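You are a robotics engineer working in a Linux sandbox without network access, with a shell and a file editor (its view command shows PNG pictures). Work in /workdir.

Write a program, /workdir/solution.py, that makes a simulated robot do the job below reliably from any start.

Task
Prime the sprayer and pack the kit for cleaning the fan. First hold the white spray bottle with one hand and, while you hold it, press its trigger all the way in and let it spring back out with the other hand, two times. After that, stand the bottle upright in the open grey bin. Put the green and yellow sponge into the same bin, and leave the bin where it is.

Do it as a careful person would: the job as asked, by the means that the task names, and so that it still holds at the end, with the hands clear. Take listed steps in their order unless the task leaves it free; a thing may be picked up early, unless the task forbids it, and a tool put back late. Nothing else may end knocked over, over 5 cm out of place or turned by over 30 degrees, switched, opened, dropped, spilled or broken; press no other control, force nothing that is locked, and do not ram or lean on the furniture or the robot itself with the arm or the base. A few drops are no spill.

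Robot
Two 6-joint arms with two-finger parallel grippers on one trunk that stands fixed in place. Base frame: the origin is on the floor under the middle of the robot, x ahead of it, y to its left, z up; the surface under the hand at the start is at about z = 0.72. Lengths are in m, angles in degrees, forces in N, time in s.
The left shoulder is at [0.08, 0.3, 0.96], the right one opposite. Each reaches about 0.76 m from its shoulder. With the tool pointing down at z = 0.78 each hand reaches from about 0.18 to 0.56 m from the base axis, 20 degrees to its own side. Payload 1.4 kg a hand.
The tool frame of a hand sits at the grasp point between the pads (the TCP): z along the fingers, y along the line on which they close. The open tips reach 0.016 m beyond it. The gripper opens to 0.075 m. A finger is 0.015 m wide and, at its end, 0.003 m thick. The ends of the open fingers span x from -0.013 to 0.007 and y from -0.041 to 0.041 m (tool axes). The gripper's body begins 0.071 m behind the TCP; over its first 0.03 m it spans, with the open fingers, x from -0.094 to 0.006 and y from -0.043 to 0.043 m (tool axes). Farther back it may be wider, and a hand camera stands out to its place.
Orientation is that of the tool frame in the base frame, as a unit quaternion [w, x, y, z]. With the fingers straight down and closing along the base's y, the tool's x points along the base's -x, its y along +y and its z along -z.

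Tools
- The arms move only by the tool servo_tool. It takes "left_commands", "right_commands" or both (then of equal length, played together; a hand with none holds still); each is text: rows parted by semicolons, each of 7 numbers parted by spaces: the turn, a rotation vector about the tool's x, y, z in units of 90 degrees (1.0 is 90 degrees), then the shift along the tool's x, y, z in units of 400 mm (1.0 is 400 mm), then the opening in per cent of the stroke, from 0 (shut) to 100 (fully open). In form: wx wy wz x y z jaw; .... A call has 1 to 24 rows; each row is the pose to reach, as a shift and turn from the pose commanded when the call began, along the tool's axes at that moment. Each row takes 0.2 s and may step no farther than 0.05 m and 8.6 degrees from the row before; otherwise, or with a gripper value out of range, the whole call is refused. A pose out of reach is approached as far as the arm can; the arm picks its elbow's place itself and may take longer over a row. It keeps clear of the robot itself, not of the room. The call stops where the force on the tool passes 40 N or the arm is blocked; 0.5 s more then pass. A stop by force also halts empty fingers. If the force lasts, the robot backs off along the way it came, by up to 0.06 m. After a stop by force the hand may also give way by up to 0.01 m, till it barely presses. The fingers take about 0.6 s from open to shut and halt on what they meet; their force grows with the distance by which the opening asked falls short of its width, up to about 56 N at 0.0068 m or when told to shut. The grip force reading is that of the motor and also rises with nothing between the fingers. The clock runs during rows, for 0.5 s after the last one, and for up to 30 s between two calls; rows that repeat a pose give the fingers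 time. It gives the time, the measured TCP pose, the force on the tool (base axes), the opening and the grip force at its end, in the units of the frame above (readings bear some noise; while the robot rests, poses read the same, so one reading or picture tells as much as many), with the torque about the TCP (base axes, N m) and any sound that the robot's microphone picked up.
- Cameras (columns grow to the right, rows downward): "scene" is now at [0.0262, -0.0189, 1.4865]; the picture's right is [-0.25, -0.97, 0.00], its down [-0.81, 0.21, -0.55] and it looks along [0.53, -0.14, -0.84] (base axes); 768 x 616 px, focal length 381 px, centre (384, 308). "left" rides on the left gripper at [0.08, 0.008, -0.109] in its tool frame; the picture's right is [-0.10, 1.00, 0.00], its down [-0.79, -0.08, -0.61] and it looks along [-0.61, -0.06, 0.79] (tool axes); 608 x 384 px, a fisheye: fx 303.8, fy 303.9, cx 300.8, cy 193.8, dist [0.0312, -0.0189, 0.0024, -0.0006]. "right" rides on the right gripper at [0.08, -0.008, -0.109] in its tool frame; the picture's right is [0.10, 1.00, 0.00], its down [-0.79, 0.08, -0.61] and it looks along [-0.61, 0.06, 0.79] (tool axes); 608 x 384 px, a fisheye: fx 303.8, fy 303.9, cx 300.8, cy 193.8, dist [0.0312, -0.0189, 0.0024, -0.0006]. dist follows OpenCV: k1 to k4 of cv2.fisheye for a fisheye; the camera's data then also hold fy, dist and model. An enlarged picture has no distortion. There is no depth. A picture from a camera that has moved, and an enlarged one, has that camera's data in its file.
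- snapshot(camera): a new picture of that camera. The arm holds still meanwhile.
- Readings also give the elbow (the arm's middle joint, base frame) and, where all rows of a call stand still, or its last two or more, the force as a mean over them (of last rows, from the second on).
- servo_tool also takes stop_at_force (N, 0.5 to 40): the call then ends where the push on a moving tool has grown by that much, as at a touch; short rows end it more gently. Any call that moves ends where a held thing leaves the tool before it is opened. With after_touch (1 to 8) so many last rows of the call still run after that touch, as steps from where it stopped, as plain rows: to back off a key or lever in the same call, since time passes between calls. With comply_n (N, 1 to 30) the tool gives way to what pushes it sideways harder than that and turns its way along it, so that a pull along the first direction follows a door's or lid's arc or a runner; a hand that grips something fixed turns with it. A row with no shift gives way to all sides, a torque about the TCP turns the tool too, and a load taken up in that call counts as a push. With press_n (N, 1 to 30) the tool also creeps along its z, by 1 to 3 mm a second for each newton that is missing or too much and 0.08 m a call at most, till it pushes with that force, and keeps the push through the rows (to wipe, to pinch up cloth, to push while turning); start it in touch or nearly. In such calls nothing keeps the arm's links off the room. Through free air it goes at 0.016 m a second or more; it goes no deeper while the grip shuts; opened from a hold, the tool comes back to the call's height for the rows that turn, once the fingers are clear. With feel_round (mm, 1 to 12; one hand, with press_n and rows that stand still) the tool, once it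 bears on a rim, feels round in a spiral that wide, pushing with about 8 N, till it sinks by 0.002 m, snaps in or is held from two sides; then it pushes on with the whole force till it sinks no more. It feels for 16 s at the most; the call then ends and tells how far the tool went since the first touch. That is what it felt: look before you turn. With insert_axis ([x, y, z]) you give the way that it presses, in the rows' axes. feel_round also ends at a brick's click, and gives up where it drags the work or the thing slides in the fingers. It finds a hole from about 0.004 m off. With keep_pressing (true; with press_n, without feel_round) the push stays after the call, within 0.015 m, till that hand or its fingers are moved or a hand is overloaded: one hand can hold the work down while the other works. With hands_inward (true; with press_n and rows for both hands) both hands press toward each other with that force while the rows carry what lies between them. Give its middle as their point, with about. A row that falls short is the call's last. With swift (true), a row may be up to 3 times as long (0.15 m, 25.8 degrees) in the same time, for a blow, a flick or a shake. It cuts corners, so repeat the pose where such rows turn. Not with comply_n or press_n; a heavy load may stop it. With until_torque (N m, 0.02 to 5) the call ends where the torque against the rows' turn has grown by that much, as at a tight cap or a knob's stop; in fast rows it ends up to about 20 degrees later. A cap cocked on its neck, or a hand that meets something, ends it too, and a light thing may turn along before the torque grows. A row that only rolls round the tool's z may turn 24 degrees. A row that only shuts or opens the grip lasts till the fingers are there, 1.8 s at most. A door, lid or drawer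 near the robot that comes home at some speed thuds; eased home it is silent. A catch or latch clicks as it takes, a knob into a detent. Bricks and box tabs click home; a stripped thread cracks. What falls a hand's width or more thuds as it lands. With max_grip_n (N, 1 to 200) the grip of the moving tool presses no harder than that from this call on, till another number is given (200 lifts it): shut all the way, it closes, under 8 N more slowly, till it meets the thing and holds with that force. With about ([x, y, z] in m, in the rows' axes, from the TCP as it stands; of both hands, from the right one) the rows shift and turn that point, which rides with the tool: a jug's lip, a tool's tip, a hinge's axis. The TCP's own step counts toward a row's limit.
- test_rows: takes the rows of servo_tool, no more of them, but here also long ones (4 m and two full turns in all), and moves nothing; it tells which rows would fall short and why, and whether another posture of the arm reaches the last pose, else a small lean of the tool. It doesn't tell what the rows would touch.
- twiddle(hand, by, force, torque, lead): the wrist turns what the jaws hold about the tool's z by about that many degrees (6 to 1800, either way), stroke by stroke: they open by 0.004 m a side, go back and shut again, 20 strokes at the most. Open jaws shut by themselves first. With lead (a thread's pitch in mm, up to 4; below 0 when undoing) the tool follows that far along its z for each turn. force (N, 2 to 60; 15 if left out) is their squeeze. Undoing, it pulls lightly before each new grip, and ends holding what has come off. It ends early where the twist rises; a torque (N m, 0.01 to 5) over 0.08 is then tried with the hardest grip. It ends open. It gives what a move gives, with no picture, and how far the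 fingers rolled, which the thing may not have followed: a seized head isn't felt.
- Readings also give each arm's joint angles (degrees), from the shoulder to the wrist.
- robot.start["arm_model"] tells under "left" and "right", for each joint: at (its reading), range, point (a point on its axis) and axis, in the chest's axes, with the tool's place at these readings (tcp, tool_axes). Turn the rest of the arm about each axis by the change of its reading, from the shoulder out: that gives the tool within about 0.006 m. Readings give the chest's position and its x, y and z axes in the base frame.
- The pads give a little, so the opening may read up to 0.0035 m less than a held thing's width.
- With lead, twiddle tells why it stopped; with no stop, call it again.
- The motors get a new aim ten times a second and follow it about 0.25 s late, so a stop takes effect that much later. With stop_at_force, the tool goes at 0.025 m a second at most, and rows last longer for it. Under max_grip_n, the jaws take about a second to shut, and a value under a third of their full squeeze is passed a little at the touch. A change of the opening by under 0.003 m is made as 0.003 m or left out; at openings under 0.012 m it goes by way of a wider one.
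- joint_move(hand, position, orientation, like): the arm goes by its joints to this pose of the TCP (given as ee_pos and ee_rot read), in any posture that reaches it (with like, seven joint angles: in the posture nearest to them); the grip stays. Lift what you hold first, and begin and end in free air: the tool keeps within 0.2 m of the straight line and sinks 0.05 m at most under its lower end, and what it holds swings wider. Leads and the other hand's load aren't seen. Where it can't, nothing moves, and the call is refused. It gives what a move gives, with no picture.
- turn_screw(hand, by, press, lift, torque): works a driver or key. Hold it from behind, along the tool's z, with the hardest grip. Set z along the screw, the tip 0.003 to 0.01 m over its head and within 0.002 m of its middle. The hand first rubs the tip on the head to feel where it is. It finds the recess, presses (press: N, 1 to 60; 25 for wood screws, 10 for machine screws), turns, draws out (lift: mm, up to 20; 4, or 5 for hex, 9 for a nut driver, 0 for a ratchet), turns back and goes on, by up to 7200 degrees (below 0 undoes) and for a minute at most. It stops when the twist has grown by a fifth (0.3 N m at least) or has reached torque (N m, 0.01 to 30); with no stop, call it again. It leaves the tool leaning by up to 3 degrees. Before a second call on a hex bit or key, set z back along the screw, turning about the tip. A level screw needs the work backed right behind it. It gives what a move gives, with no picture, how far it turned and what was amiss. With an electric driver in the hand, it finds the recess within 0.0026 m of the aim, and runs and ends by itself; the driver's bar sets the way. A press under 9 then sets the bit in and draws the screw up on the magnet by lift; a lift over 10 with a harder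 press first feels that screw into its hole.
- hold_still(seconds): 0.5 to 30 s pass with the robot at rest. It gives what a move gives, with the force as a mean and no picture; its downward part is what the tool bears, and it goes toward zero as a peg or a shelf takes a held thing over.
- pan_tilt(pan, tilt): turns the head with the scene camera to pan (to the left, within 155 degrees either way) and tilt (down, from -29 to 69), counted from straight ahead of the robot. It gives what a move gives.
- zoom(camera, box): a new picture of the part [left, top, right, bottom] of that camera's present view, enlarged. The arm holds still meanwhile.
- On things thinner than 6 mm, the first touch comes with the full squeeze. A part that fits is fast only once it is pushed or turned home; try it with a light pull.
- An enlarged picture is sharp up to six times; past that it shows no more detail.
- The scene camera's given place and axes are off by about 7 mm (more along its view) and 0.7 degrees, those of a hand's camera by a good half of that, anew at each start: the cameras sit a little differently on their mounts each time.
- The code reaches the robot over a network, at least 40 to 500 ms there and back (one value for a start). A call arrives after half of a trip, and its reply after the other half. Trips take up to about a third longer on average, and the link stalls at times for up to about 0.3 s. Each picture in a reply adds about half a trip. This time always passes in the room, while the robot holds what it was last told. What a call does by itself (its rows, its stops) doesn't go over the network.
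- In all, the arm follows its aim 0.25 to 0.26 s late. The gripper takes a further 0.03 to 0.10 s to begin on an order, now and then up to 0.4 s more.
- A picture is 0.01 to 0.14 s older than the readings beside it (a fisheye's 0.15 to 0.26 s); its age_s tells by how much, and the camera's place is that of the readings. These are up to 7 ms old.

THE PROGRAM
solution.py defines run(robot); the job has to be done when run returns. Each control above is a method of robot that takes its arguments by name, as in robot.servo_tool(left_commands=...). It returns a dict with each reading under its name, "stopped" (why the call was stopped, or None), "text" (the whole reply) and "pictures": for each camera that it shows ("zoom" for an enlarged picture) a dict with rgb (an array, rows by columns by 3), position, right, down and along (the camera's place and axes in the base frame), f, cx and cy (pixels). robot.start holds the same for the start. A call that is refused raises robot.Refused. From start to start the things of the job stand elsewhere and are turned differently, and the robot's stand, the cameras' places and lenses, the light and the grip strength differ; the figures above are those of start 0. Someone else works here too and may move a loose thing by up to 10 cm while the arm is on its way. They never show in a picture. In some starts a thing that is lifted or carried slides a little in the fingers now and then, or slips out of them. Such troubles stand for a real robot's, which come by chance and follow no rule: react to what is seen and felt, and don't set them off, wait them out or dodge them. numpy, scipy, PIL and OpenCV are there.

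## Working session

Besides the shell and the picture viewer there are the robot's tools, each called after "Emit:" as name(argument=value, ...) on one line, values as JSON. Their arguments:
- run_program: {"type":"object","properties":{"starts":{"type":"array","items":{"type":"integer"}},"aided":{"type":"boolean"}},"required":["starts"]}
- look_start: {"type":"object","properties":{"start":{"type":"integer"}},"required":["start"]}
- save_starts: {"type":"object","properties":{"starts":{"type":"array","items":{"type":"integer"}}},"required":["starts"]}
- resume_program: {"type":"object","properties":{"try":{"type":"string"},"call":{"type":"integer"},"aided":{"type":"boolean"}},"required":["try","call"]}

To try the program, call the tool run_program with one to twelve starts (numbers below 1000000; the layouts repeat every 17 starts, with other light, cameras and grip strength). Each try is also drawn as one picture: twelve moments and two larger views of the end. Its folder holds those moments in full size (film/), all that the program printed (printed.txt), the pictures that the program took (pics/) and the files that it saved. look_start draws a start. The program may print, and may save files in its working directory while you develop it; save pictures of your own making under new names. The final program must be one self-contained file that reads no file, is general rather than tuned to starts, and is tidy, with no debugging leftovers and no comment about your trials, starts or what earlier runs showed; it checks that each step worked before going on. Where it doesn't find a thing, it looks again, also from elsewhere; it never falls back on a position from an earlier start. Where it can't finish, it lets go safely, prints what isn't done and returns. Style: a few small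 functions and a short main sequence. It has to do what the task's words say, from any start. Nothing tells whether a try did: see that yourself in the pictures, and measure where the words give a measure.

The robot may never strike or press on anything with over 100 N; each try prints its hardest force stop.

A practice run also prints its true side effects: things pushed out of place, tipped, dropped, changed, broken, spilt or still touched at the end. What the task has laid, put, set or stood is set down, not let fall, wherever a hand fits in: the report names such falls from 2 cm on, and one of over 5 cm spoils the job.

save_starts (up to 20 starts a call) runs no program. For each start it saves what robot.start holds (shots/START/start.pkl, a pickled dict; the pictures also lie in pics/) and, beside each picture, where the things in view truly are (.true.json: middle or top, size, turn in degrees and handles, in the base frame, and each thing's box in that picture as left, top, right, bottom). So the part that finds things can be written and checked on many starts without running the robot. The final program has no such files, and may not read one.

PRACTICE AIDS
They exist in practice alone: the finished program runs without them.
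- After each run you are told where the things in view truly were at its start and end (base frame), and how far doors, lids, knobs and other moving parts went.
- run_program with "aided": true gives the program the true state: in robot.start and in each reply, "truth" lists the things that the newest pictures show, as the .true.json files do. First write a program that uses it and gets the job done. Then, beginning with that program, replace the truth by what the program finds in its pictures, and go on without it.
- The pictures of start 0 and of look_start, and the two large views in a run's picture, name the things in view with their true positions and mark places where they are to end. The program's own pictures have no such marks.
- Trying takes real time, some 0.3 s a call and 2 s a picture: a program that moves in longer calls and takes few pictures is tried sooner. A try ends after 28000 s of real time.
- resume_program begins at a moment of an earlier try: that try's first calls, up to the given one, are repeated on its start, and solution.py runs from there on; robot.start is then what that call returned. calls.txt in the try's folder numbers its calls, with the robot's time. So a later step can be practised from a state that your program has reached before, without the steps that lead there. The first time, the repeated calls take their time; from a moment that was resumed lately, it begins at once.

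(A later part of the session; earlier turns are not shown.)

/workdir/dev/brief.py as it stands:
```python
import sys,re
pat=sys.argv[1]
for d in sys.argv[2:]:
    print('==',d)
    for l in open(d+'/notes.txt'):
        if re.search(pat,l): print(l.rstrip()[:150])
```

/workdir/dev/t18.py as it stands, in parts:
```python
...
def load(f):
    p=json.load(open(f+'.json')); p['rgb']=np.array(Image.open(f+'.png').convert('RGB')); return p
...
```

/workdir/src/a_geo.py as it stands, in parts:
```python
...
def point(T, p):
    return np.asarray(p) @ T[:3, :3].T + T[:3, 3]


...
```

```bash
cd /workdir && for s in 0 1 2 5; do echo == $s; awk '/final grip sponge/{f=1} f' runs/021_start$s/notes.txt | cut -c1-150 | tail -24; done; python dev/brief.py 'TROUBLE|STOP' runs/021*
```

```text
== 0
219.6 close left [ 0.432 -0.122  0.751] err [ 2. -1.  2.] lead 6 w 0.0748 0.0
223.8 shut left [ 0.435 -0.125  0.753] err [ 4. -5.  4.] lead 10 w 0.0408 7.6
223.8       truth sponge [0.437, -0.113, 0.737] 0.753 tilt None yaw 99 trig -0.0
228.4 carried left [ 0.468 -0.118  0.777] err [0. 2. 3.] lead 4 w 0.0378 7.1
228.4       truth sponge [0.469, -0.106, 0.756] 0.776 tilt None yaw 165 trig -0.0
231.7 down left [ 0.471 -0.123  0.758] err [ 3. -3. 13.] lead 14 w 0.0378 7.2
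231.7       truth sponge [0.473, -0.111, 0.738] 0.756 tilt None yaw 165 trig -0.0
233.1 open left [ 0.47  -0.121  0.757] err [ 2. -1. -1.] lead 2 w 0.0748 0.1
233.1       truth sponge [0.473, -0.11, 0.736] 0.752 tilt None yaw 165 trig -0.0
242.6 locate bin [ 0.531 -0.333] 0 0.68 vs truth [-19.   7.   0.] 0
242.6 locate bottle [ 0.572 -0.331] -3 0.78 vs truth [-10.  -4.  -5.] -1
242.6 locate sponge [ 0.458 -0.108] 164 0.96 vs truth [-15.   2.   0.] -1
242.6 final grip sponge 0.000 pitch 58
250.6 sight right sponge [17.  4. -2.] [-0.2 -1.7  1.9] 0.98 vs truth [ 2.  6. -2.] 1
252.3 sight right sponge [ 1. -1. -0.] [-0.1 -1.5  0.1] 0.98 vs truth [ 3.  5. -2.] 1
256.3 close right [ 0.475 -0.105  0.742] err [-1.  0.  2.] lead 7 w 0.075 0.1
260.5 shut right [ 0.479 -0.103  0.744] err [4. 2. 3.] lead 7 w 0.0428 7.3
260.5       truth sponge [0.475, -0.106, 0.737] 0.753 tilt None yaw 167 trig -0.0
267.5 carried right [ 0.483 -0.324  0.811] err [-6.  1. -0.] lead 6 w 0.04 7.5
267.5       truth sponge [0.478, -0.325, 0.802] 0.821 tilt None yaw -179 trig -0.0
272.6 down right [ 0.491 -0.326  0.749] err [2. 0. 5.] lead 6 w 0.04 7.9
272.6       truth sponge [0.486, -0.325, 0.742] 0.758 tilt None yaw 179 trig -0.0
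274.0 open right [ 0.491 -0.327  0.75 ] err [ 2. -1.  1.] lead 3 w 0.069 0.1
274.0       truth sponge [0.483, -0.324, 0.741] 0.758 tilt None yaw 176 trig -0.0
== 1
200.9 final grip sponge 0.000 pitch 53
209.6 sight right sponge [ 3. -8. -3.] [ 2.7 -0.6  3.2] 0.97 vs truth [-2. -4. -3.] 3
211.5 sight right sponge [ 1. -0. -2.] [ 2.7 -2.1  0.5] 0.97 vs truth [-1. -4. -5.] 4
215.8 close right [ 0.521 -0.113  0.739] err [-2.  0.  0.] lead 5 w 0.075 0.0
220.0 shut right [ 0.526 -0.111  0.74 ] err [2. 2. 2.] lead 7 w 0.0416 7.2
220.0       truth sponge [0.525, -0.109, 0.737] 0.754 tilt None yaw 135 trig -0.0
227.0 carried right [ 0.491 -0.291  0.805] err [-11.   0.  -3.] lead 12 w 0.0401 7.7
227.0       truth sponge [0.489, -0.29, 0.805] 0.823 tilt None yaw 179 trig -0.0
234.2 down right [ 0.505 -0.291  0.747] err [3. 0. 5.] lead 12 w 0.0401 8.0
234.2       truth sponge [0.501, -0.291, 0.751] 0.785 tilt None yaw 178 trig -0.0
235.7 open right [ 0.51  -0.291  0.75 ] err [8. 1. 3.] lead 8 w 0.0692 0.8
235.7       truth sponge [0.49, -0.289, 0.767] 0.808 tilt None yaw 176 trig -0.0
== 2
171.1 close right [0.311 0.094 0.745] err [ 1. -0.  2.] lead 9 w 0.075 0.1
175.8 shut right [0.311 0.095 0.743] err [1. 1. 1.] lead 9 w 0.0438 7.4
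175.8       truth sponge [0.31, 0.104, 0.736] 0.753 tilt None yaw 163 trig -0.0
183.8 carried right [0.317 0.101 0.775] err [-1.  4.  8.] lead 9 w 0.0408 7.4
183.8       truth sponge [0.311, 0.113, 0.763] 0.784 tilt None yaw -119 trig -0.0
187.7 down right [0.318 0.102 0.749] err [ 1.  5. 10.] lead 11 w 0.0408 7.2
187.7       truth sponge [0.312, 0.113, 0.738] 0.758 tilt None yaw -120 trig -0.0
189.8 open right [0.316 0.098 0.748] err [-1.  1. -1.] lead 2 w 0.0747 0.0
189.8       truth sponge [0.312, 0.113, 0.736] 0.752 tilt None yaw -121 trig -0.0
200.0 locate bin [ 0.402 -0.143] 0 0.73 vs truth [ 2. -3.  0.] 0
200.0 locate bottle [ 0.446 -0.149] 179 0.85 vs truth [ 9. -8. -5.] -1
200.0 locate sponge [0.319 0.111] 59 0.97 vs truth [ 7. -2.  0.] 0
200.0 final grip sponge 0.012 pitch 58
211.3 sight right sponge [ -7. -11.  -9.] [1.  3.2 1.5] 0.97 vs truth [  0. -13.  -9.] 2
213.6 sight right sponge [ 2.  2. -1.] [0.6 2.9 0.2] 0.95 vs truth [  2. -11. -10.] 2
217.6 close right [0.314 0.102 0.735] err [-0.  0.  2.] lead 2 w 0.0747 0.2
222.4 shut right [0.317 0.106 0.738] err [2. 4. 5.] lead 7 w 0.0417 8.0
222.4       truth sponge [0.312, 0.117, 0.737] 0.754 tilt None yaw -120 trig -0.0
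230.8 carried right [ 0.335 -0.146  0.805] err [-2.  2.  2.] lead 3 w 0.0405 7.8
230.8       truth sponge [0.336, -0.14, 0.806] 0.825 tilt None yaw 179 trig -0.0
236.8 down right [ 0.336 -0.148  0.738] err [-1. -0.  1.] lead 4 w 0.0405 8.4
236.8       truth sponge [0.336, -0.142, 0.743] 0.765 tilt None yaw 179 trig -0.0
238.9 open right [ 0.336 -0.15   0.738] err [-1. -2. -0.] lead 2 w 0.0687 0.1
238.9       truth sponge [0.335, -0.142, 0.745] 0.766 tilt None yaw 180 trig -0.0
== 5
211.3 close left [0.499 0.025 0.746] err [-2.  1. -0.] lead 7 w 0.075 0.0
215.5 shut left [0.5   0.024 0.744] err [-1.  0. -2.] lead 5 w 0.0446 7.1
215.5       truth sponge [0.501, 0.03, 0.736] 0.752 tilt None yaw -101 trig -0.0
223.0 carried left [0.52  0.032 0.779] err [ 3. -1.  8.] lead 9 w 0.0418 7.7
223.0       truth sponge [0.52, 0.037, 0.773] 0.794 tilt None yaw -162 trig -0.0
226.2 down left [0.518 0.033 0.747] err [ 1. -0.  5.] lead 5 w 0.0418 7.4
226.2       truth sponge [0.519, 0.037, 0.741] 0.762 tilt None yaw -165 trig -0.0
227.7 open left [0.517 0.033 0.747] err [ 1. -0.  0.] lead 1 w 0.0747 0.1
227.7       truth sponge [0.519, 0.038, 0.736] 0.752 tilt None yaw -166 trig -0.0
236.7 locate bin [ 0.622 -0.186] 1 0.66 vs truth [23.  4.  0.] 1
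236.7 locate bottle [ 0.648 -0.204] 179 0.85 vs truth [15.  1. -5.] -3
236.7 locate sponge [0.531 0.039] 14 0.97 vs truth [12.  1.  0.] 0
236.7 final grip sponge 0.000 pitch 58
245.7 sight right sponge [-16.  -3.  -8.] [ 2.1  2.6 -2.6] 0.97 vs truth [-4. -2. -8.] -2
247.4 sight right sponge [ 3. -0. -1.] [ 1.9  2.7 -0.1] 0.97 vs truth [-2. -2. -8.] -3
252.4 close right [0.516 0.035 0.736] err [-1. -1.  1.] lead 5 w 0.0747 0.1
256.6 shut right [0.519 0.035 0.736] err [ 2. -0.  1.] lead 6 w 0.0443 7.3
256.6       truth sponge [0.521, 0.04, 0.737] 0.753 tilt None yaw -165 trig -0.0
263.7 carried right [ 0.536 -0.184  0.805] err [-12.   1.   0.] lead 12 w 0.0412 8.2
263.7       truth sponge [0.537, -0.181, 0.807] 0.828 tilt None yaw -178 trig -0.0
268.7 down right [ 0.551 -0.184  0.743] err [3. 1. 4.] lead 8 w 0.0412 8.7
268.7       truth sponge [0.551, -0.181, 0.748] 0.778 tilt None yaw -177 trig -0.0
270.2 open right [ 0.552 -0.187  0.743] err [ 3. -2. -0.] lead 5 w 0.0694 0.8
270.2       truth sponge [0.545, -0.181, 0.756] 0.786 tilt None yaw 177 trig -0.0
== runs/021_start0
 36.0 STOP left stopped in row 11 (left hand): the held thing left the tool; the commanded pose is now the measured one
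 36.0 TROUBLE stopped in row 11 (left hand): the held thing left the tool; the commanded pose is now the measured one
 69.7 STOP left stopped in row 10 (left hand): the held thing left the tool; the commanded pose is now the measured one
 69.7 TROUBLE stopped in row 10 (left hand): the held thing left the tool; the commanded pose is now the measured one
== runs/021_start1
104.9 TROUBLE the trigger did not go all the way in
== runs/021_start2
== runs/021_start3
 70.8 STOP right stopped in row 9 (right hand): the held thing left the tool; the commanded pose is now the measured one
 70.8 TROUBLE stopped in row 9 (right hand): the held thing left the tool; the commanded pose is now the measured one
== runs/021_start4
 76.4 STOP right stopped in row 9 (right hand): the held thing left the tool; the commanded pose is now the measured one
 76.4 TROUBLE stopped in row 9 (right hand): the held thing left the tool; the commanded pose is now the measured one
105.0 STOP right stopped in row 11 (right hand): the held thing left the tool; the commanded pose is now the measured one
105.0 TROUBLE stopped in row 11 (right hand): the held thing left the tool; the commanded pose is now the measured one
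156.8 TROUBLE the trigger did not go all the way in
== runs/021_start5
 91.4 TROUBLE no hand can take the bottle where it is
```

View /workdir/runs/021_start1/film.png

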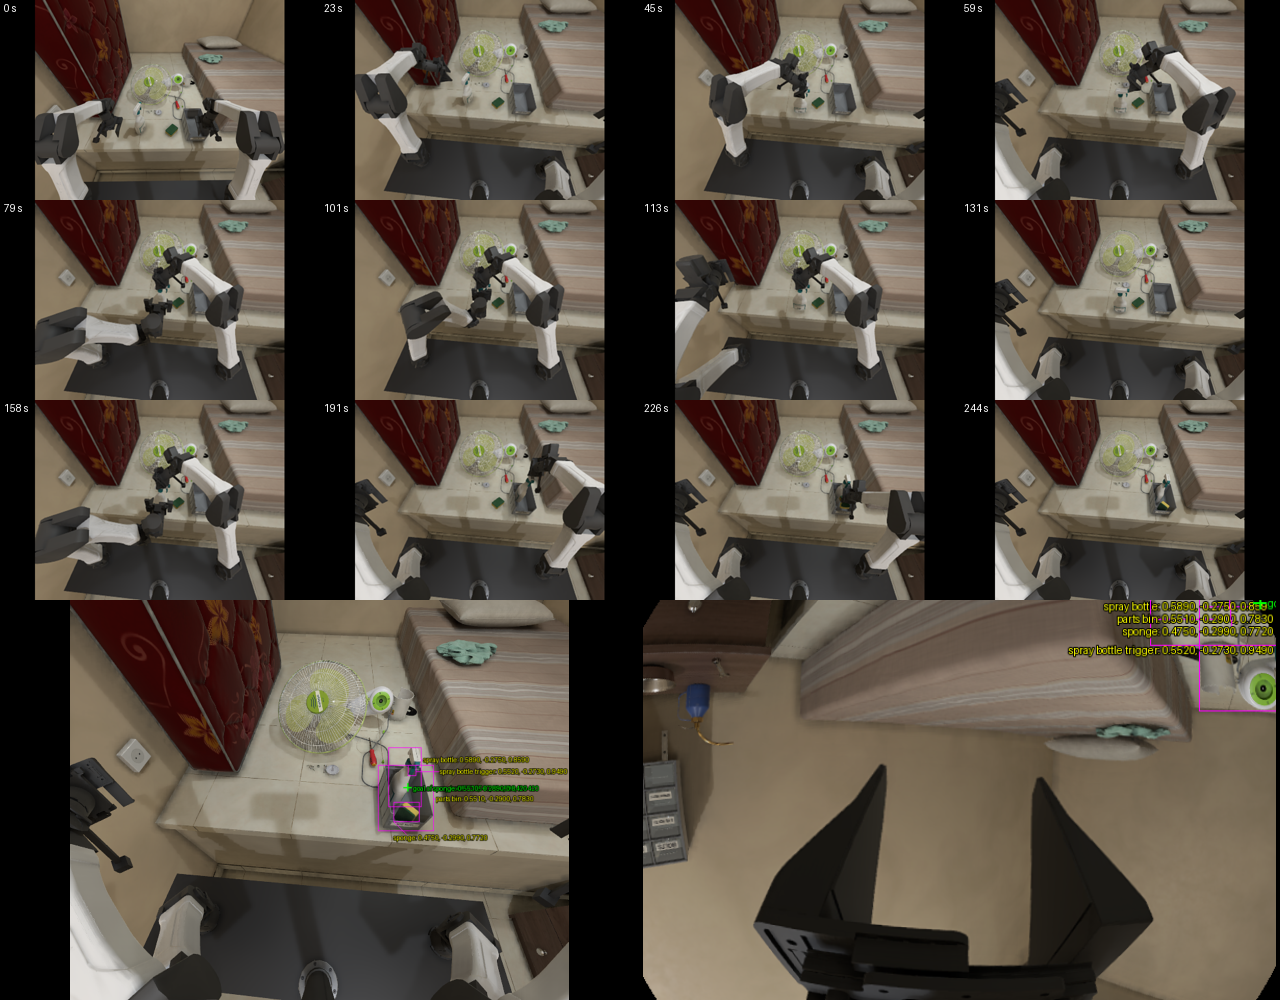

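```bash
cd /workdir && ls runs/021_start5/pics | tail -24 | tr '\n' ' '; python - <<'E'
import json,glob
f=sorted(glob.glob('shots/5/**/*scene*.true.json',recursive=True))[0]
for t in json.load(open(f)) if isinstance(json.load(open(f)),list) else json.load(open(f)).values():
    if isinstance(t,dict) and t.get('name') in('sponge','parts bin','spray bottle'): print(t)
E
cat dev/mont.py; python dev/brief.py 'locate (bin|sponge)' runs/021_start[0-5]
```

```text
184_left.json 184_left.png 188_scene.json 188_scene.png 189_zoom.json 189_zoom.png 190_zoom.json 190_zoom.png 191_zoom.json 191_zoom.png 194_right.json 194_right.png 196_right.json 196_right.png 203_right.json 203_right.png 207_right.json 207_right.png 210_right.json 210_right.png 212_right.json 212_right.png 217_scene.json 217_scene.png import sys
from PIL import Image
def mont(files, out, cols=2, scale=1.0, flip=False):
    ims=[Image.open(f).convert('RGB') for f in files]
    ims=[i.resize((int(i.width*scale),int(i.height*scale)),Image.LANCZOS) for i in ims]
    w=max(i.width for i in ims); h=max(i.height for i in ims)
    im=Image.new('RGB',(w*cols,h*((len(ims)+cols-1)//cols)))
    for j,i in enumerate(ims): im.paste(i,((j%cols)*w,(j//cols)*h))
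    im.save(out)
if __name__=='__main__':
    mont(sys.argv[4:], sys.argv[1], int(sys.argv[2]), float(sys.argv[3]))
== runs/021_start0
  9.8 locate bin [ 0.531 -0.335] -1 0.83 vs truth [-18.   5.   0.] -1
  9.8 locate sponge [ 0.416 -0.11 ] 98 0.98 vs truth [-15.   2.   0.] 0
 44.1 locate bin [ 0.532 -0.335] -0 0.83 vs truth [-17.   5.  -0.] -0
 44.1 locate sponge [ 0.416 -0.11 ] 98 0.97 vs truth [-15.   2.   0.] 0
 77.9 locate bin [ 0.532 -0.335] -0 0.83 vs truth [-17.   5.   0.] -0
 77.9 locate sponge [ 0.416 -0.11 ] 98 0.98 vs truth [-15.   2.  -0.] 0
121.5 locate bin [ 0.532 -0.335] -1 0.83 vs truth [-17.   5.   0.] -1
121.5 locate sponge [ 0.416 -0.11 ] 98 0.97 vs truth [-15.   2.   0.] 0
196.2 locate bin [ 0.532 -0.335] 0 0.67 vs truth [-18.   5.   0.] 0
196.2 locate sponge [ 0.416 -0.11 ] 98 0.98 vs truth [-15.   2.   0.] 0
242.6 locate bin [ 0.531 -0.333] 0 0.68 vs truth [-19.   7.   0.] 0
242.6 locate sponge [ 0.458 -0.108] 164 0.96 vs truth [-15.   2.   0.] -1
== runs/021_start1
  9.9 locate bin [ 0.548 -0.285] 0 0.81 vs truth [-1.  5.  0.] 0
  9.9 locate sponge [ 0.52  -0.106] 136 0.98 vs truth [-4.  3.  0.] 0
 52.3 locate bin [ 0.548 -0.285] 0 0.81 vs truth [-1.  5.  0.] 0
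 52.3 locate sponge [ 0.52  -0.106] 135 0.98 vs truth [-4.  3.  0.] -0
130.4 locate bin [ 0.548 -0.285] 0 0.81 vs truth [-1.  5.  0.] 0
130.4 locate sponge [ 0.52  -0.106] 135 0.98 vs truth [-4.  3.  0.] -0
200.9 locate bin [ 0.561 -0.287] 2 0.65 vs truth [11.  3.  0.] 2
200.9 locate bin [ 0.559 -0.287] 1 0.65 vs truth [9. 3. 0.] 1
200.9 locate sponge [ 0.52  -0.106] 135 0.98 vs truth [-4.  3. -0.] -0
== runs/021_start2
 10.9 locate bin [ 0.404 -0.143] 0 0.87 vs truth [ 5. -3.  0.] 0
 10.9 locate sponge [0.316 0.103] 163 0.97 vs truth [ 6. -3.  0.] -1
 56.7 locate bin [ 0.404 -0.143] 0 0.87 vs truth [ 5. -3.  0.] 0
 56.7 locate sponge [0.317 0.103] 163 0.97 vs truth [ 7. -3.  0.] -0
146.7 locate bin [ 0.402 -0.144] 0 0.73 vs truth [ 2. -4.  0.] 0
146.7 locate sponge [0.316 0.103] 163 0.97 vs truth [ 6. -3.  0.] -1
200.0 locate bin [ 0.402 -0.143] 0 0.73 vs truth [ 2. -3.  0.] 0
200.0 locate sponge [0.319 0.111] 59 0.97 vs truth [ 7. -2.  0.] 0
== runs/021_start3
  9.8 locate bin [ 0.544 -0.324] -0 0.85 vs truth [-5. 16.  0.] -0
  9.8 locate sponge [ 0.466 -0.102] 119 0.98 vs truth [-5. 11.  0.] 0
 49.3 locate bin [ 0.544 -0.324] -0 0.85 vs truth [-5. 16.  0.] -0
 49.3 locate sponge [ 0.466 -0.102] 119 0.98 vs truth [-5. 11.  0.] 0
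 80.1 locate bin [ 0.545 -0.324] -0 0.85 vs truth [-4. 16. -0.] -0
 80.1 locate sponge [ 0.466 -0.102] 119 0.98 vs truth [-5. 11.  0.] 0
119.2 locate bin [ 0.544 -0.324] -0 0.85 vs truth [-5. 16.  0.] -0
119.2 locate sponge [ 0.466 -0.102] 119 0.98 vs truth [-5. 11.  0.] 0
197.8 locate bin [ 0.545 -0.323] 1 0.68 vs truth [-4. 17.  0.] 1
197.8 locate sponge [ 0.466 -0.102] 119 0.98 vs truth [-5. 11.  0.] 0
== runs/021_start4
 10.3 locate bin [ 0.443 -0.244] 1 0.84 vs truth [-6. -4.  0.] 1
 10.3 locate sponge [0.353 0.072] 66 0.95 vs truth [-8. -2.  0.] 1
 56.5 locate bin [ 0.444 -0.244] 0 0.84 vs truth [-5. -4.  0.] 0
 56.5 locate sponge [0.353 0.072] 66 0.95 vs truth [-8. -2.  0.] 1
 84.5 locate bin [ 0.444 -0.244] 1 0.84 vs truth [-5. -4.  0.] 1
 84.5 locate sponge [0.353 0.072] 66 0.95 vs truth [-8. -2. -0.] 1
113.0 locate bin [ 0.444 -0.244] 1 0.84 vs truth [-5. -4.  0.] 1
113.0 locate sponge [0.353 0.072] 65 0.95 vs truth [-8. -2.  0.] 1
181.5 locate bin [ 0.444 -0.244] 1 0.84 vs truth [-5. -4.  0.] 1
181.5 locate sponge [0.353 0.072] 66 0.95 vs truth [-8. -2.  0.] 1
257.5 locate bin [ 0.442 -0.243] 1 0.70 vs truth [-8. -3.  0.] 1
257.5 locate sponge [0.353 0.072] 66 0.95 vs truth [-8. -2.  0.] 1
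== runs/021_start5
  9.8 locate bin [ 0.61  -0.185] 0 0.84 vs truth [11.  5.  0.] 0
  9.8 locate sponge [0.514 0.031] 79 0.98 vs truth [12.  1. -0.] 0
 39.7 locate bin [ 0.61  -0.185] 0 0.84 vs truth [11.  5.  0.] 0
 39.7 locate sponge [0.514 0.031] 79 0.98 vs truth [12.  1.  0.] -0
 65.6 locate bin [ 0.61  -0.184] 0 0.84 vs truth [11.  6.  0.] 0
 65.6 locate sponge [0.514 0.031] 79 0.98 vs truth [12.  1.  0.] 0
 91.4 locate bin [ 0.61  -0.184] 0 0.84 vs truth [11.  6.  0.] 0
 91.4 locate sponge [0.514 0.031] 79 0.98 vs truth [12.  1.  0.] 0
117.2 locate bin [ 0.61  -0.184] 0 0.84 vs truth [11.  6.  0.] 0
117.2 locate sponge [0.514 0.031] 79 0.98 vs truth [12.  1.  0.] 0
194.2 locate bin [ 0.623 -0.186] 1 0.67 vs truth [24.  4.  0.] 1
194.2 locate sponge [0.513 0.031] 79 0.98 vs truth [11.  1.  0.] 0
236.7 locate bin [ 0.622 -0.186] 1 0.66 vs truth [23.  4.  0.] 1
236.7 locate sponge [0.531 0.039] 14 0.97 vs truth [12.  1.  0.] 0
```

```bash
cd /workdir && p=runs/021_start5/pics; python dev/mont.py tmp/a.png 2 1.0 $p/203_right.png $p/207_right.png $p/210_right.png $p/212_right.png; ls shots/5 shots/5/pics; python - <<'E'
import json,glob
for f in glob.glob('/workdir/shots/5/**/*scene*.true.json',recursive=True):
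    d=json.load(open(f))
    print(str(d)[:2500])
E
```

```text
shots/5:
pics
start.pkl

shots/5/pics:
000_left.json
000_left.png
000_left.true.json
000_right.json
000_right.png
000_right.true.json
000_scene.json
000_scene.png
000_scene.true.json
{'time_s': 0.0, 'things': [{'name': 'spray bottle', 'centre': [0.567, 0.289, 0.855], 'size': [0.111, 0.058, 0.27], 'yaw': 27.0, 'tilt': 0, 'foot_top_z': [0.72, 0.99], 'box': [231, 220, 282, 312]}, {'name': 'spray bottle trigger', 'centre': [0.534, 0.272, 0.945], 'handles': [[0.528, 0.269, 0.94]], 'moves': 'turns', 'axis': [0.45, -0.89, 0.0], 'pivot': [0.538, 0.274, 0.968], 'now': -0.0, 'shut_open': [0.0, 20.0], 'box': [242, 248, 253, 262]}, {'name': 'parts bin', 'centre': [0.599, -0.19, 0.784], 'size': [0.15, 0.235, 0.125], 'yaw': -90.0, 'tilt': 1, 'foot_top_z': [0.72, 0.849], 'handles': [[0.484, -0.19, 0.785]], 'box': [408, 220, 482, 316]}, {'name': 'sponge', 'centre': [0.502, 0.03, 0.736], 'corners': [[0.54, 0.068, 0.723], [0.481, 0.08, 0.723], [0.464, -0.008, 0.737], [0.523, -0.02, 0.723]], 'top_z': 0.752, 'box': [342, 297, 381, 326]}, {'name': 'pivot bolt', 'centre': [0.783, 0.139, 0.725], 'size': [0.015, 0.013, 0.046], 'yaw': -93.0, 'tilt': 94, 'foot_top_z': [0.717, 0.733], 'box': [324, 233, 329, 246]}]}
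```

View /workdir/tmp/a.png

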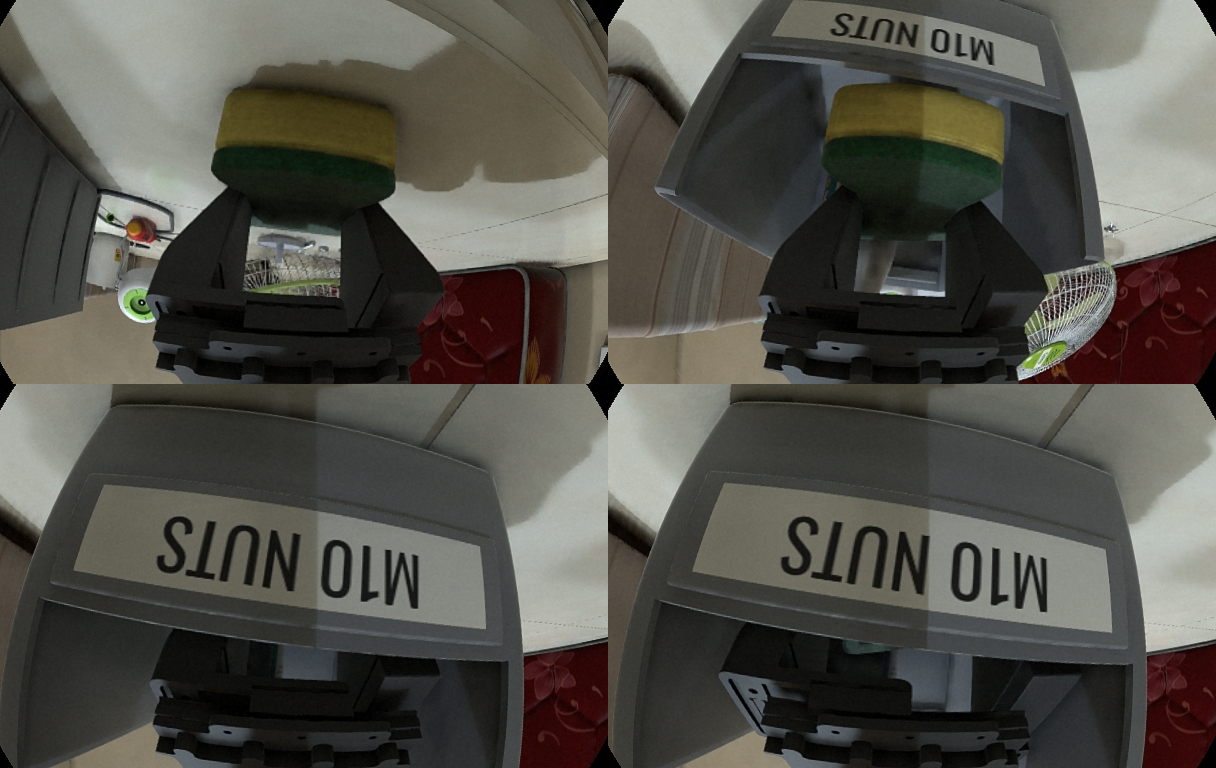

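```bash
cd /workdir && awk '$1>60 && $1<110' runs/021_start1/notes.txt | cut -c1-150; echo; awk '$1>120 && $1<160' runs/021_start4/notes.txt | cut -c1-150; echo; awk '$1<140' runs/021_start5/notes.txt | grep -E 'relay|final|TROUBLE|locate bottle|carried|open|truth bottle'| cut -c1-150
```

```text
 61.3 sight right bottle [-1. -2.  3.] [1.  0.1 0.6] 0.94 vs truth [ 2.  9. -7.] 4
 67.4 close right [0.449 0.048 0.964] err [-1.  0. -2.] lead 3 w 0.075 0.1
 69.2 shut right [0.452 0.048 0.961] err [ 3.  1. -5.] lead 2 w 0.0239 52.0
 69.2       truth bottle [0.448, 0.033, 0.855] [0.72, 0.99] tilt 0 yaw -89 trig -0.0
 73.2 carried right [0.463 0.05  1.003] err [-4.  2. 11.] lead 42 w 0.0239 51.9
 73.2       truth bottle [0.455, 0.038, 0.894] [0.758, 1.03] tilt 1 yaw -92 trig -0.0
 73.2 prime at [0.466 0.054 0.75 ] -89 [-50.  25. 134. -70.  50.   2.]
 80.0 sight left bottle [ 12. -11.  10.] [0.3 1.4 0.3] 0.84 vs truth [21. -4.  1.] 3
 82.0 sight left bottle [-2.  1. -1.] [0.3 1.8 0.8] 0.79 vs truth [19. -3.  0.] 4
 86.1 close left [0.462 0.023 0.962] err [-2. -1. -0.] lead 5 w 0.0747 0.2
 89.5 pinch left [0.464 0.026 0.959] err [-0.  2. -3.] lead 3 w 0.0534 25.0
 89.5 holder right [0.472 0.049 1.003] err [ 5.  1. 12.] lead 40 w 0.0239 52.0
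 89.5       truth bottle [0.468, 0.035, 0.895] [0.758, 1.032] tilt 2 yaw -94 trig 20.0
 91.7 pinch left [0.464 0.026 0.959] err [-0.  2. -3.] lead 3 w 0.0534 25.1
 91.7 holder right [0.472 0.049 1.003] err [ 5.  1. 12.] lead 40 w 0.0239 52.5
 91.7       truth bottle [0.468, 0.035, 0.895] [0.758, 1.032] tilt 2 yaw -94 trig 20.0
 93.9 unpinch left [0.462 0.023 0.96 ] err [-2. -1. -3.] lead 4 w 0.075 0.1
 93.9       truth bottle [0.463, 0.036, 0.894] [0.758, 1.031] tilt 2 yaw -93 trig -0.0
100.8 pinch left [0.463 0.028 0.957] err [-1.  4. -5.] lead 6 w 0.0576 25.7
100.8 holder right [0.469 0.048 1.002] err [ 1.  0. 11.] lead 42 w 0.0239 51.8
100.8       truth bottle [0.463, 0.035, 0.894] [0.757, 1.03] tilt 1 yaw -93 trig 20.0
103.0 pinch left [0.463 0.028 0.957] err [-1.  4. -5.] lead 6 w 0.0576 25.1
103.0 holder right [0.469 0.048 1.002] err [ 1.  0. 11.] lead 42 w 0.0239 51.9
103.0       truth bottle [0.463, 0.035, 0.893] [0.757, 1.03] tilt 1 yaw -93 trig 20.0
104.9 unpinch left [0.463 0.025 0.959] err [-1.  0. -3.] lead 3 w 0.0746 0.0
104.9       truth bottle [0.462, 0.038, 0.894] [0.757, 1.031] tilt 2 yaw -93 trig -0.0
104.9 TROUBLE the trigger did not go all the way in

120.8 sight right bottle [ 2. -6. -2.] [ 0.6 -4.7  0.2] 0.91 vs truth [10. 17. 15.] 7
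127.1 close right [ 0.385 -0.043  0.991] err [-0.  0.  3.] lead 7 w 0.0745 0.1
128.9 shut right [ 0.386 -0.046  0.988] err [ 0. -3.  0.] lead 5 w 0.0239 59.2
128.9       truth bottle [0.382, -0.055, 0.855] [0.72, 0.991] tilt 1 yaw -9 trig None
137.0 carried right [ 0.525 -0.024  1.025] err [ 3.  2. 11.] lead 42 w 0.0239 59.0
137.0       truth bottle [0.51, -0.041, 0.882] [0.742, 1.022] tilt 5 yaw 70 trig None
137.0 prime at [ 0.533 -0.021  0.772] 75 [-41.  29. 120. -61.  26.   2.]
143.7 sight left bottle [ -6. -20.  -3.] [-0.3 10.6 -8.4] 0.85 vs truth [11.  3. 23.] -4
145.6 sight left bottle [-0.  0. -1.] [-2.7  8.3 -2.3] 0.83 vs truth [11.  3. 22.] -6
149.9 close left [ 0.513 -0.025  0.97 ] err [-2. -1. -1.] lead 5 w 0.075 0.1
152.7 pinch left [ 0.513 -0.028  0.969] err [-2. -4. -1.] lead 6 w 0.0565 25.4
152.7 holder right [ 0.527 -0.023  1.026] err [ 5.  2. 12.] lead 41 w 0.0237 59.3
152.7       truth bottle [0.515, -0.039, 0.882] [0.743, 1.021] tilt 4 yaw 71 trig 19.9
154.9 pinch left [ 0.513 -0.028  0.969] err [-2. -4. -1.] lead 6 w 0.0565 25.2
154.9 holder right [ 0.527 -0.023  1.026] err [ 6.  3. 12.] lead 41 w 0.0237 59.3
154.9       truth bottle [0.515, -0.039, 0.882] [0.743, 1.021] tilt 4 yaw 71 trig 19.9
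156.8 unpinch left [ 0.515 -0.024  0.969] err [ 0. -0. -2.] lead 3 w 0.0745 0.1
156.8       truth bottle [0.514, -0.042, 0.882] [0.742, 1.021] tilt 4 yaw 70 trig -0.0
156.8 TROUBLE the trigger did not go all the way in

  9.8 locate bottle [0.581 0.288] -153 0.80 vs truth [ 9. -3.  0.] -0
  9.8 final grip bottle inf pitch 30
  9.8 relay bottle left pitch 45 twist 0 [0.499 0.19 ] -135
 25.2       truth bottle [0.568, 0.286, 0.855] [0.72, 0.991] tilt 1 yaw -154 trig -0.0
 29.2 carried left [0.498 0.192 1.002] err [-0. -2.  7.] lead 34 w 0.0239 58.3
 29.2       truth bottle [0.49, 0.187, 0.889] [0.752, 1.025] tilt 2 yaw -135 trig -0.0
 32.5       truth bottle [0.489, 0.188, 0.856] [0.719, 0.992] tilt 2 yaw -135 trig -0.0
 34.6 open left [0.497 0.194 0.969] err [-1.  0.  2.] lead 2 w 0.075 0.0
 34.6       truth bottle [0.489, 0.192, 0.855] [0.72, 0.99] tilt 0 yaw -135 trig -0.0
 39.7 locate bottle [0.504 0.192] -138 0.83 vs truth [10. -3.  0.] -3
 39.7 final grip bottle 0.104 pitch 30
 39.7 relay bottle left pitch 45 twist 0 [0.499 0.19 ] -135
 52.9       truth bottle [0.49, 0.19, 0.855] [0.72, 0.991] tilt 1 yaw -136 trig -0.0
 55.6 carried left [0.494 0.193 0.996] err [ 2. -1.  3.] lead 36 w 0.0239 58.0
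 55.6       truth bottle [0.487, 0.19, 0.882] [0.746, 1.018] tilt 1 yaw -135 trig -0.0
 59.0       truth bottle [0.486, 0.19, 0.855] [0.72, 0.991] tilt 1 yaw -135 trig -0.0
 60.4 open left [0.492 0.193 0.967] err [ 0. -1. -0.] lead 1 w 0.075 0.0
 60.4       truth bottle [0.484, 0.192, 0.855] [0.72, 0.99] tilt 0 yaw -135 trig -0.0
 65.6 locate bottle [0.5   0.192] -138 0.84 vs truth [11. -3.  0.] -3
 65.6 final grip bottle 0.101 pitch 30
 65.6 relay bottle left pitch 45 twist 0 [0.499 0.19 ] -135
 78.7       truth bottle [0.486, 0.191, 0.855] [0.72, 0.991] tilt 1 yaw -135 trig -0.0
 81.4 carried left [0.493 0.195 0.999] err [ 1. -0.  7.] lead 33 w 0.0239 58.2
 81.4       truth bottle [0.485, 0.191, 0.888] [0.752, 1.024] tilt 1 yaw -135 trig -0.0
 84.7       truth bottle [0.482, 0.191, 0.856] [0.719, 0.992] tilt 2 yaw -135 trig -0.0
 86.2 open left [0.491 0.195 0.966] err [-1. -0.  1.] lead 1 w 0.075 0.0
 86.2       truth bottle [0.478, 0.192, 0.855] [0.72, 0.99] tilt 0 yaw -135 trig -0.0
 91.4 TROUBLE no hand can take the bottle where it is
 91.4 locate bottle [0.494 0.192] -138 0.84 vs truth [12. -3.  0.] -3
 91.4 final grip bottle 0.097 pitch 30
 91.4 relay bottle left pitch 45 twist 0 [0.499 0.19 ] -135
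104.6       truth bottle [0.481, 0.191, 0.855] [0.72, 0.991] tilt 1 yaw -135 trig -0.0
107.3 carried left [0.492 0.194 1.003] err [ 1. -1. 11.] lead 30 w 0.0239 58.2
107.3       truth bottle [0.485, 0.188, 0.891] [0.756, 1.027] tilt 1 yaw -135 trig -0.0
110.6       truth bottle [0.481, 0.19, 0.856] [0.719, 0.992] tilt 2 yaw -135 trig -0.0
112.1 open left [0.491 0.193 0.965] err [-0. -2.  1.] lead 2 w 0.075 0.2
112.1       truth bottle [0.476, 0.192, 0.855] [0.72, 0.99] tilt 0 yaw -135 trig -0.0
117.2 locate bottle [0.492 0.192] -138 0.83 vs truth [11. -3.  0.] -3
117.2 final grip bottle 0.096 pitch 30
134.3       truth bottle [0.474, 0.195, 0.855] [0.72, 0.991] tilt 2 yaw -135 trig -0.0
```

```bash
cd /workdir && grep -n -E "snapshot|max_grip" runs/021_start1/calls.txt | sed -n 20,48p | cut -c1-70; python dev/brief.py '^ *[0-9.]+ pinch' runs/021_start[0-5] | cut -c1-100 | awk 'NR%2==0 || /==/'
```

```text
60:60 101.0 s snapshot
62:62 103.1 s snapshot
64:64 105.0 s snapshot
70:70 118.3 s snapshot
72:72 120.3 s snapshot
77:77 130.5 s snapshot
82:82 137.4 s snapshot
84:84 139.3 s snapshot
92:92 148.4 s snapshot
94:94 152.2 s snapshot
97:97 159.1 s snapshot
99:99 161.1 s snapshot
105:105 169.5 s snapshot
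107:107 171.7 s snapshot
109:109 173.9 s snapshot
114:114 191.2 s snapshot
116:116 194.6 s snapshot
118:118 196.2 s snapshot
120:120 201.0 s snapshot
127:127 209.8 s snapshot
129:129 211.6 s snapshot
134:134 220.1 s snapshot
137:137 227.1 s snapshot
142:142 234.3 s snapshot
144:144 235.8 s snapshot
148:148 244.1 s snapshot
== runs/021_start0
159.8 pinch left [ 0.579 -0.113  0.975] err [-1. -2. -2.] lead 6 w 0.0528 27.1
166.6 pinch left [ 0.58  -0.113  0.976] err [-0. -2. -1.] lead 7 w 0.0528 27.1
== runs/021_start1
 91.7 pinch left [0.464 0.026 0.959] err [-0.  2. -3.] lead 3 w 0.0534 25.1
103.0 pinch left [0.463 0.028 0.957] err [-1.  4. -5.] lead 6 w 0.0576 25.1
171.6 pinch left [0.469 0.025 0.959] err [ 1.  3. -2.] lead 5 w 0.0536 25.5
== runs/021_start2
102.6 pinch left [0.455 0.046 0.95 ] err [ 2.  5. -5.] lead 11 w 0.0495 23.7
111.6 pinch left [0.455 0.047 0.948] err [ 2.  6. -6.] lead 13 w 0.0489 24.5
== runs/021_start3
163.0 pinch left [ 0.585 -0.02   0.97 ] err [-1. -2. -1.] lead 11 w 0.0529 23.7
171.2 pinch left [ 0.585 -0.02   0.97 ] err [-1. -2. -2.] lead 11 w 0.0527 23.2
== runs/021_start4
152.7 pinch left [ 0.513 -0.028  0.969] err [-2. -4. -1.] lead 6 w 0.0565 25.4
219.6 pinch left [ 0.517 -0.028  0.972] err [-1. -2. -2.] lead 5 w 0.0542 28.6
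227.2 pinch left [ 0.517 -0.028  0.972] err [-1. -3. -3.] lead 5 w 0.054 29.0
== runs/021_start5
158.8 pinch left [ 0.594 -0.022  0.972] err [ 1.  4. -4.] lead 5 w 0.0524 27.5
166.2 pinch left [ 0.594 -0.022  0.97 ] err [ 1.  4. -6.] lead 5 w 0.0521 24.9
```

```bash
cd /workdir && sed -n 48,64p runs/021_start1/calls.txt | cut -c1-60; ls runs/021_start1/pics | grep left.png | tr '\n' ' '; echo; ls runs/021_start4/pics | grep left.png | tr '\n' ' '; grep -E ' 15[0-9]\.[0-9] s' runs/021_start4/calls.txt | cut -c1-60
```

```text
48 82.0 s servo_tool
49 82.1 s snapshot
50 83.5 s servo_tool
51 84.5 s servo_tool
52 86.1 s servo_tool
53 89.5 s servo_tool
54 89.6 s snapshot
55 91.7 s servo_tool
56 91.8 s snapshot
57 93.9 s servo_tool
58 94.0 s snapshot
59 100.8 s servo_tool
60 101.0 s snapshot
61 103.0 s servo_tool
62 103.1 s snapshot
63 104.9 s servo_tool
64 105.0 s snapshot
000_left.png 002_left.png 013_left.png 015_left.png 021_left.png 025_left.png 027_left.png 030_left.png 057_left.png 059_left.png 066_left.png 068_left.png 070_left.png 073_left.png 075_left.png 077_left.png 117_left.png 119_left.png 126_left.png 128_left.png 130_left.png 
000_left.png 003_left.png 014_left.png 016_left.png 022_left.png 026_left.png 029_left.png 031_left.png 098_left.png 101_left.png 106_left.png 109_left.png 111_left.png 146_left.png 148_left.png 153_left.png 156_left.png 158_left.png 160_left.png 162_left.png 164_left.png 86 152.7 s servo_tool
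87 152.8 s snapshot
88 154.9 s servo_tool
89 155.1 s snapshot
90 156.8 s servo_tool
91 156.9 s snapshot
92 158.4 s servo_tool
93 159.8 s servo_tool
```

```bash
cd /workdir && python - <<'E'
from PIL import Image
fs=['021_start1/pics/066','021_start1/pics/073','021_start1/pics/077','021_start4/pics/106','021_start4/pics/156','021_start4/pics/111']
im=Image.new('RGB',(1200,700))
for j,f in enumerate(fs):
    i=Image.open('runs/'+f+'_left.png').convert('RGB').crop((200,110,420,302)).resize((400,350),Image.LANCZOS).rotate(180)
    i=i.point(lambda v:int(255*(v/255)**0.7))
    im.paste(i,((j%3)*400,(j//3)*350))
im.save('tmp/a.png')
E
```

```text
(no output)
```

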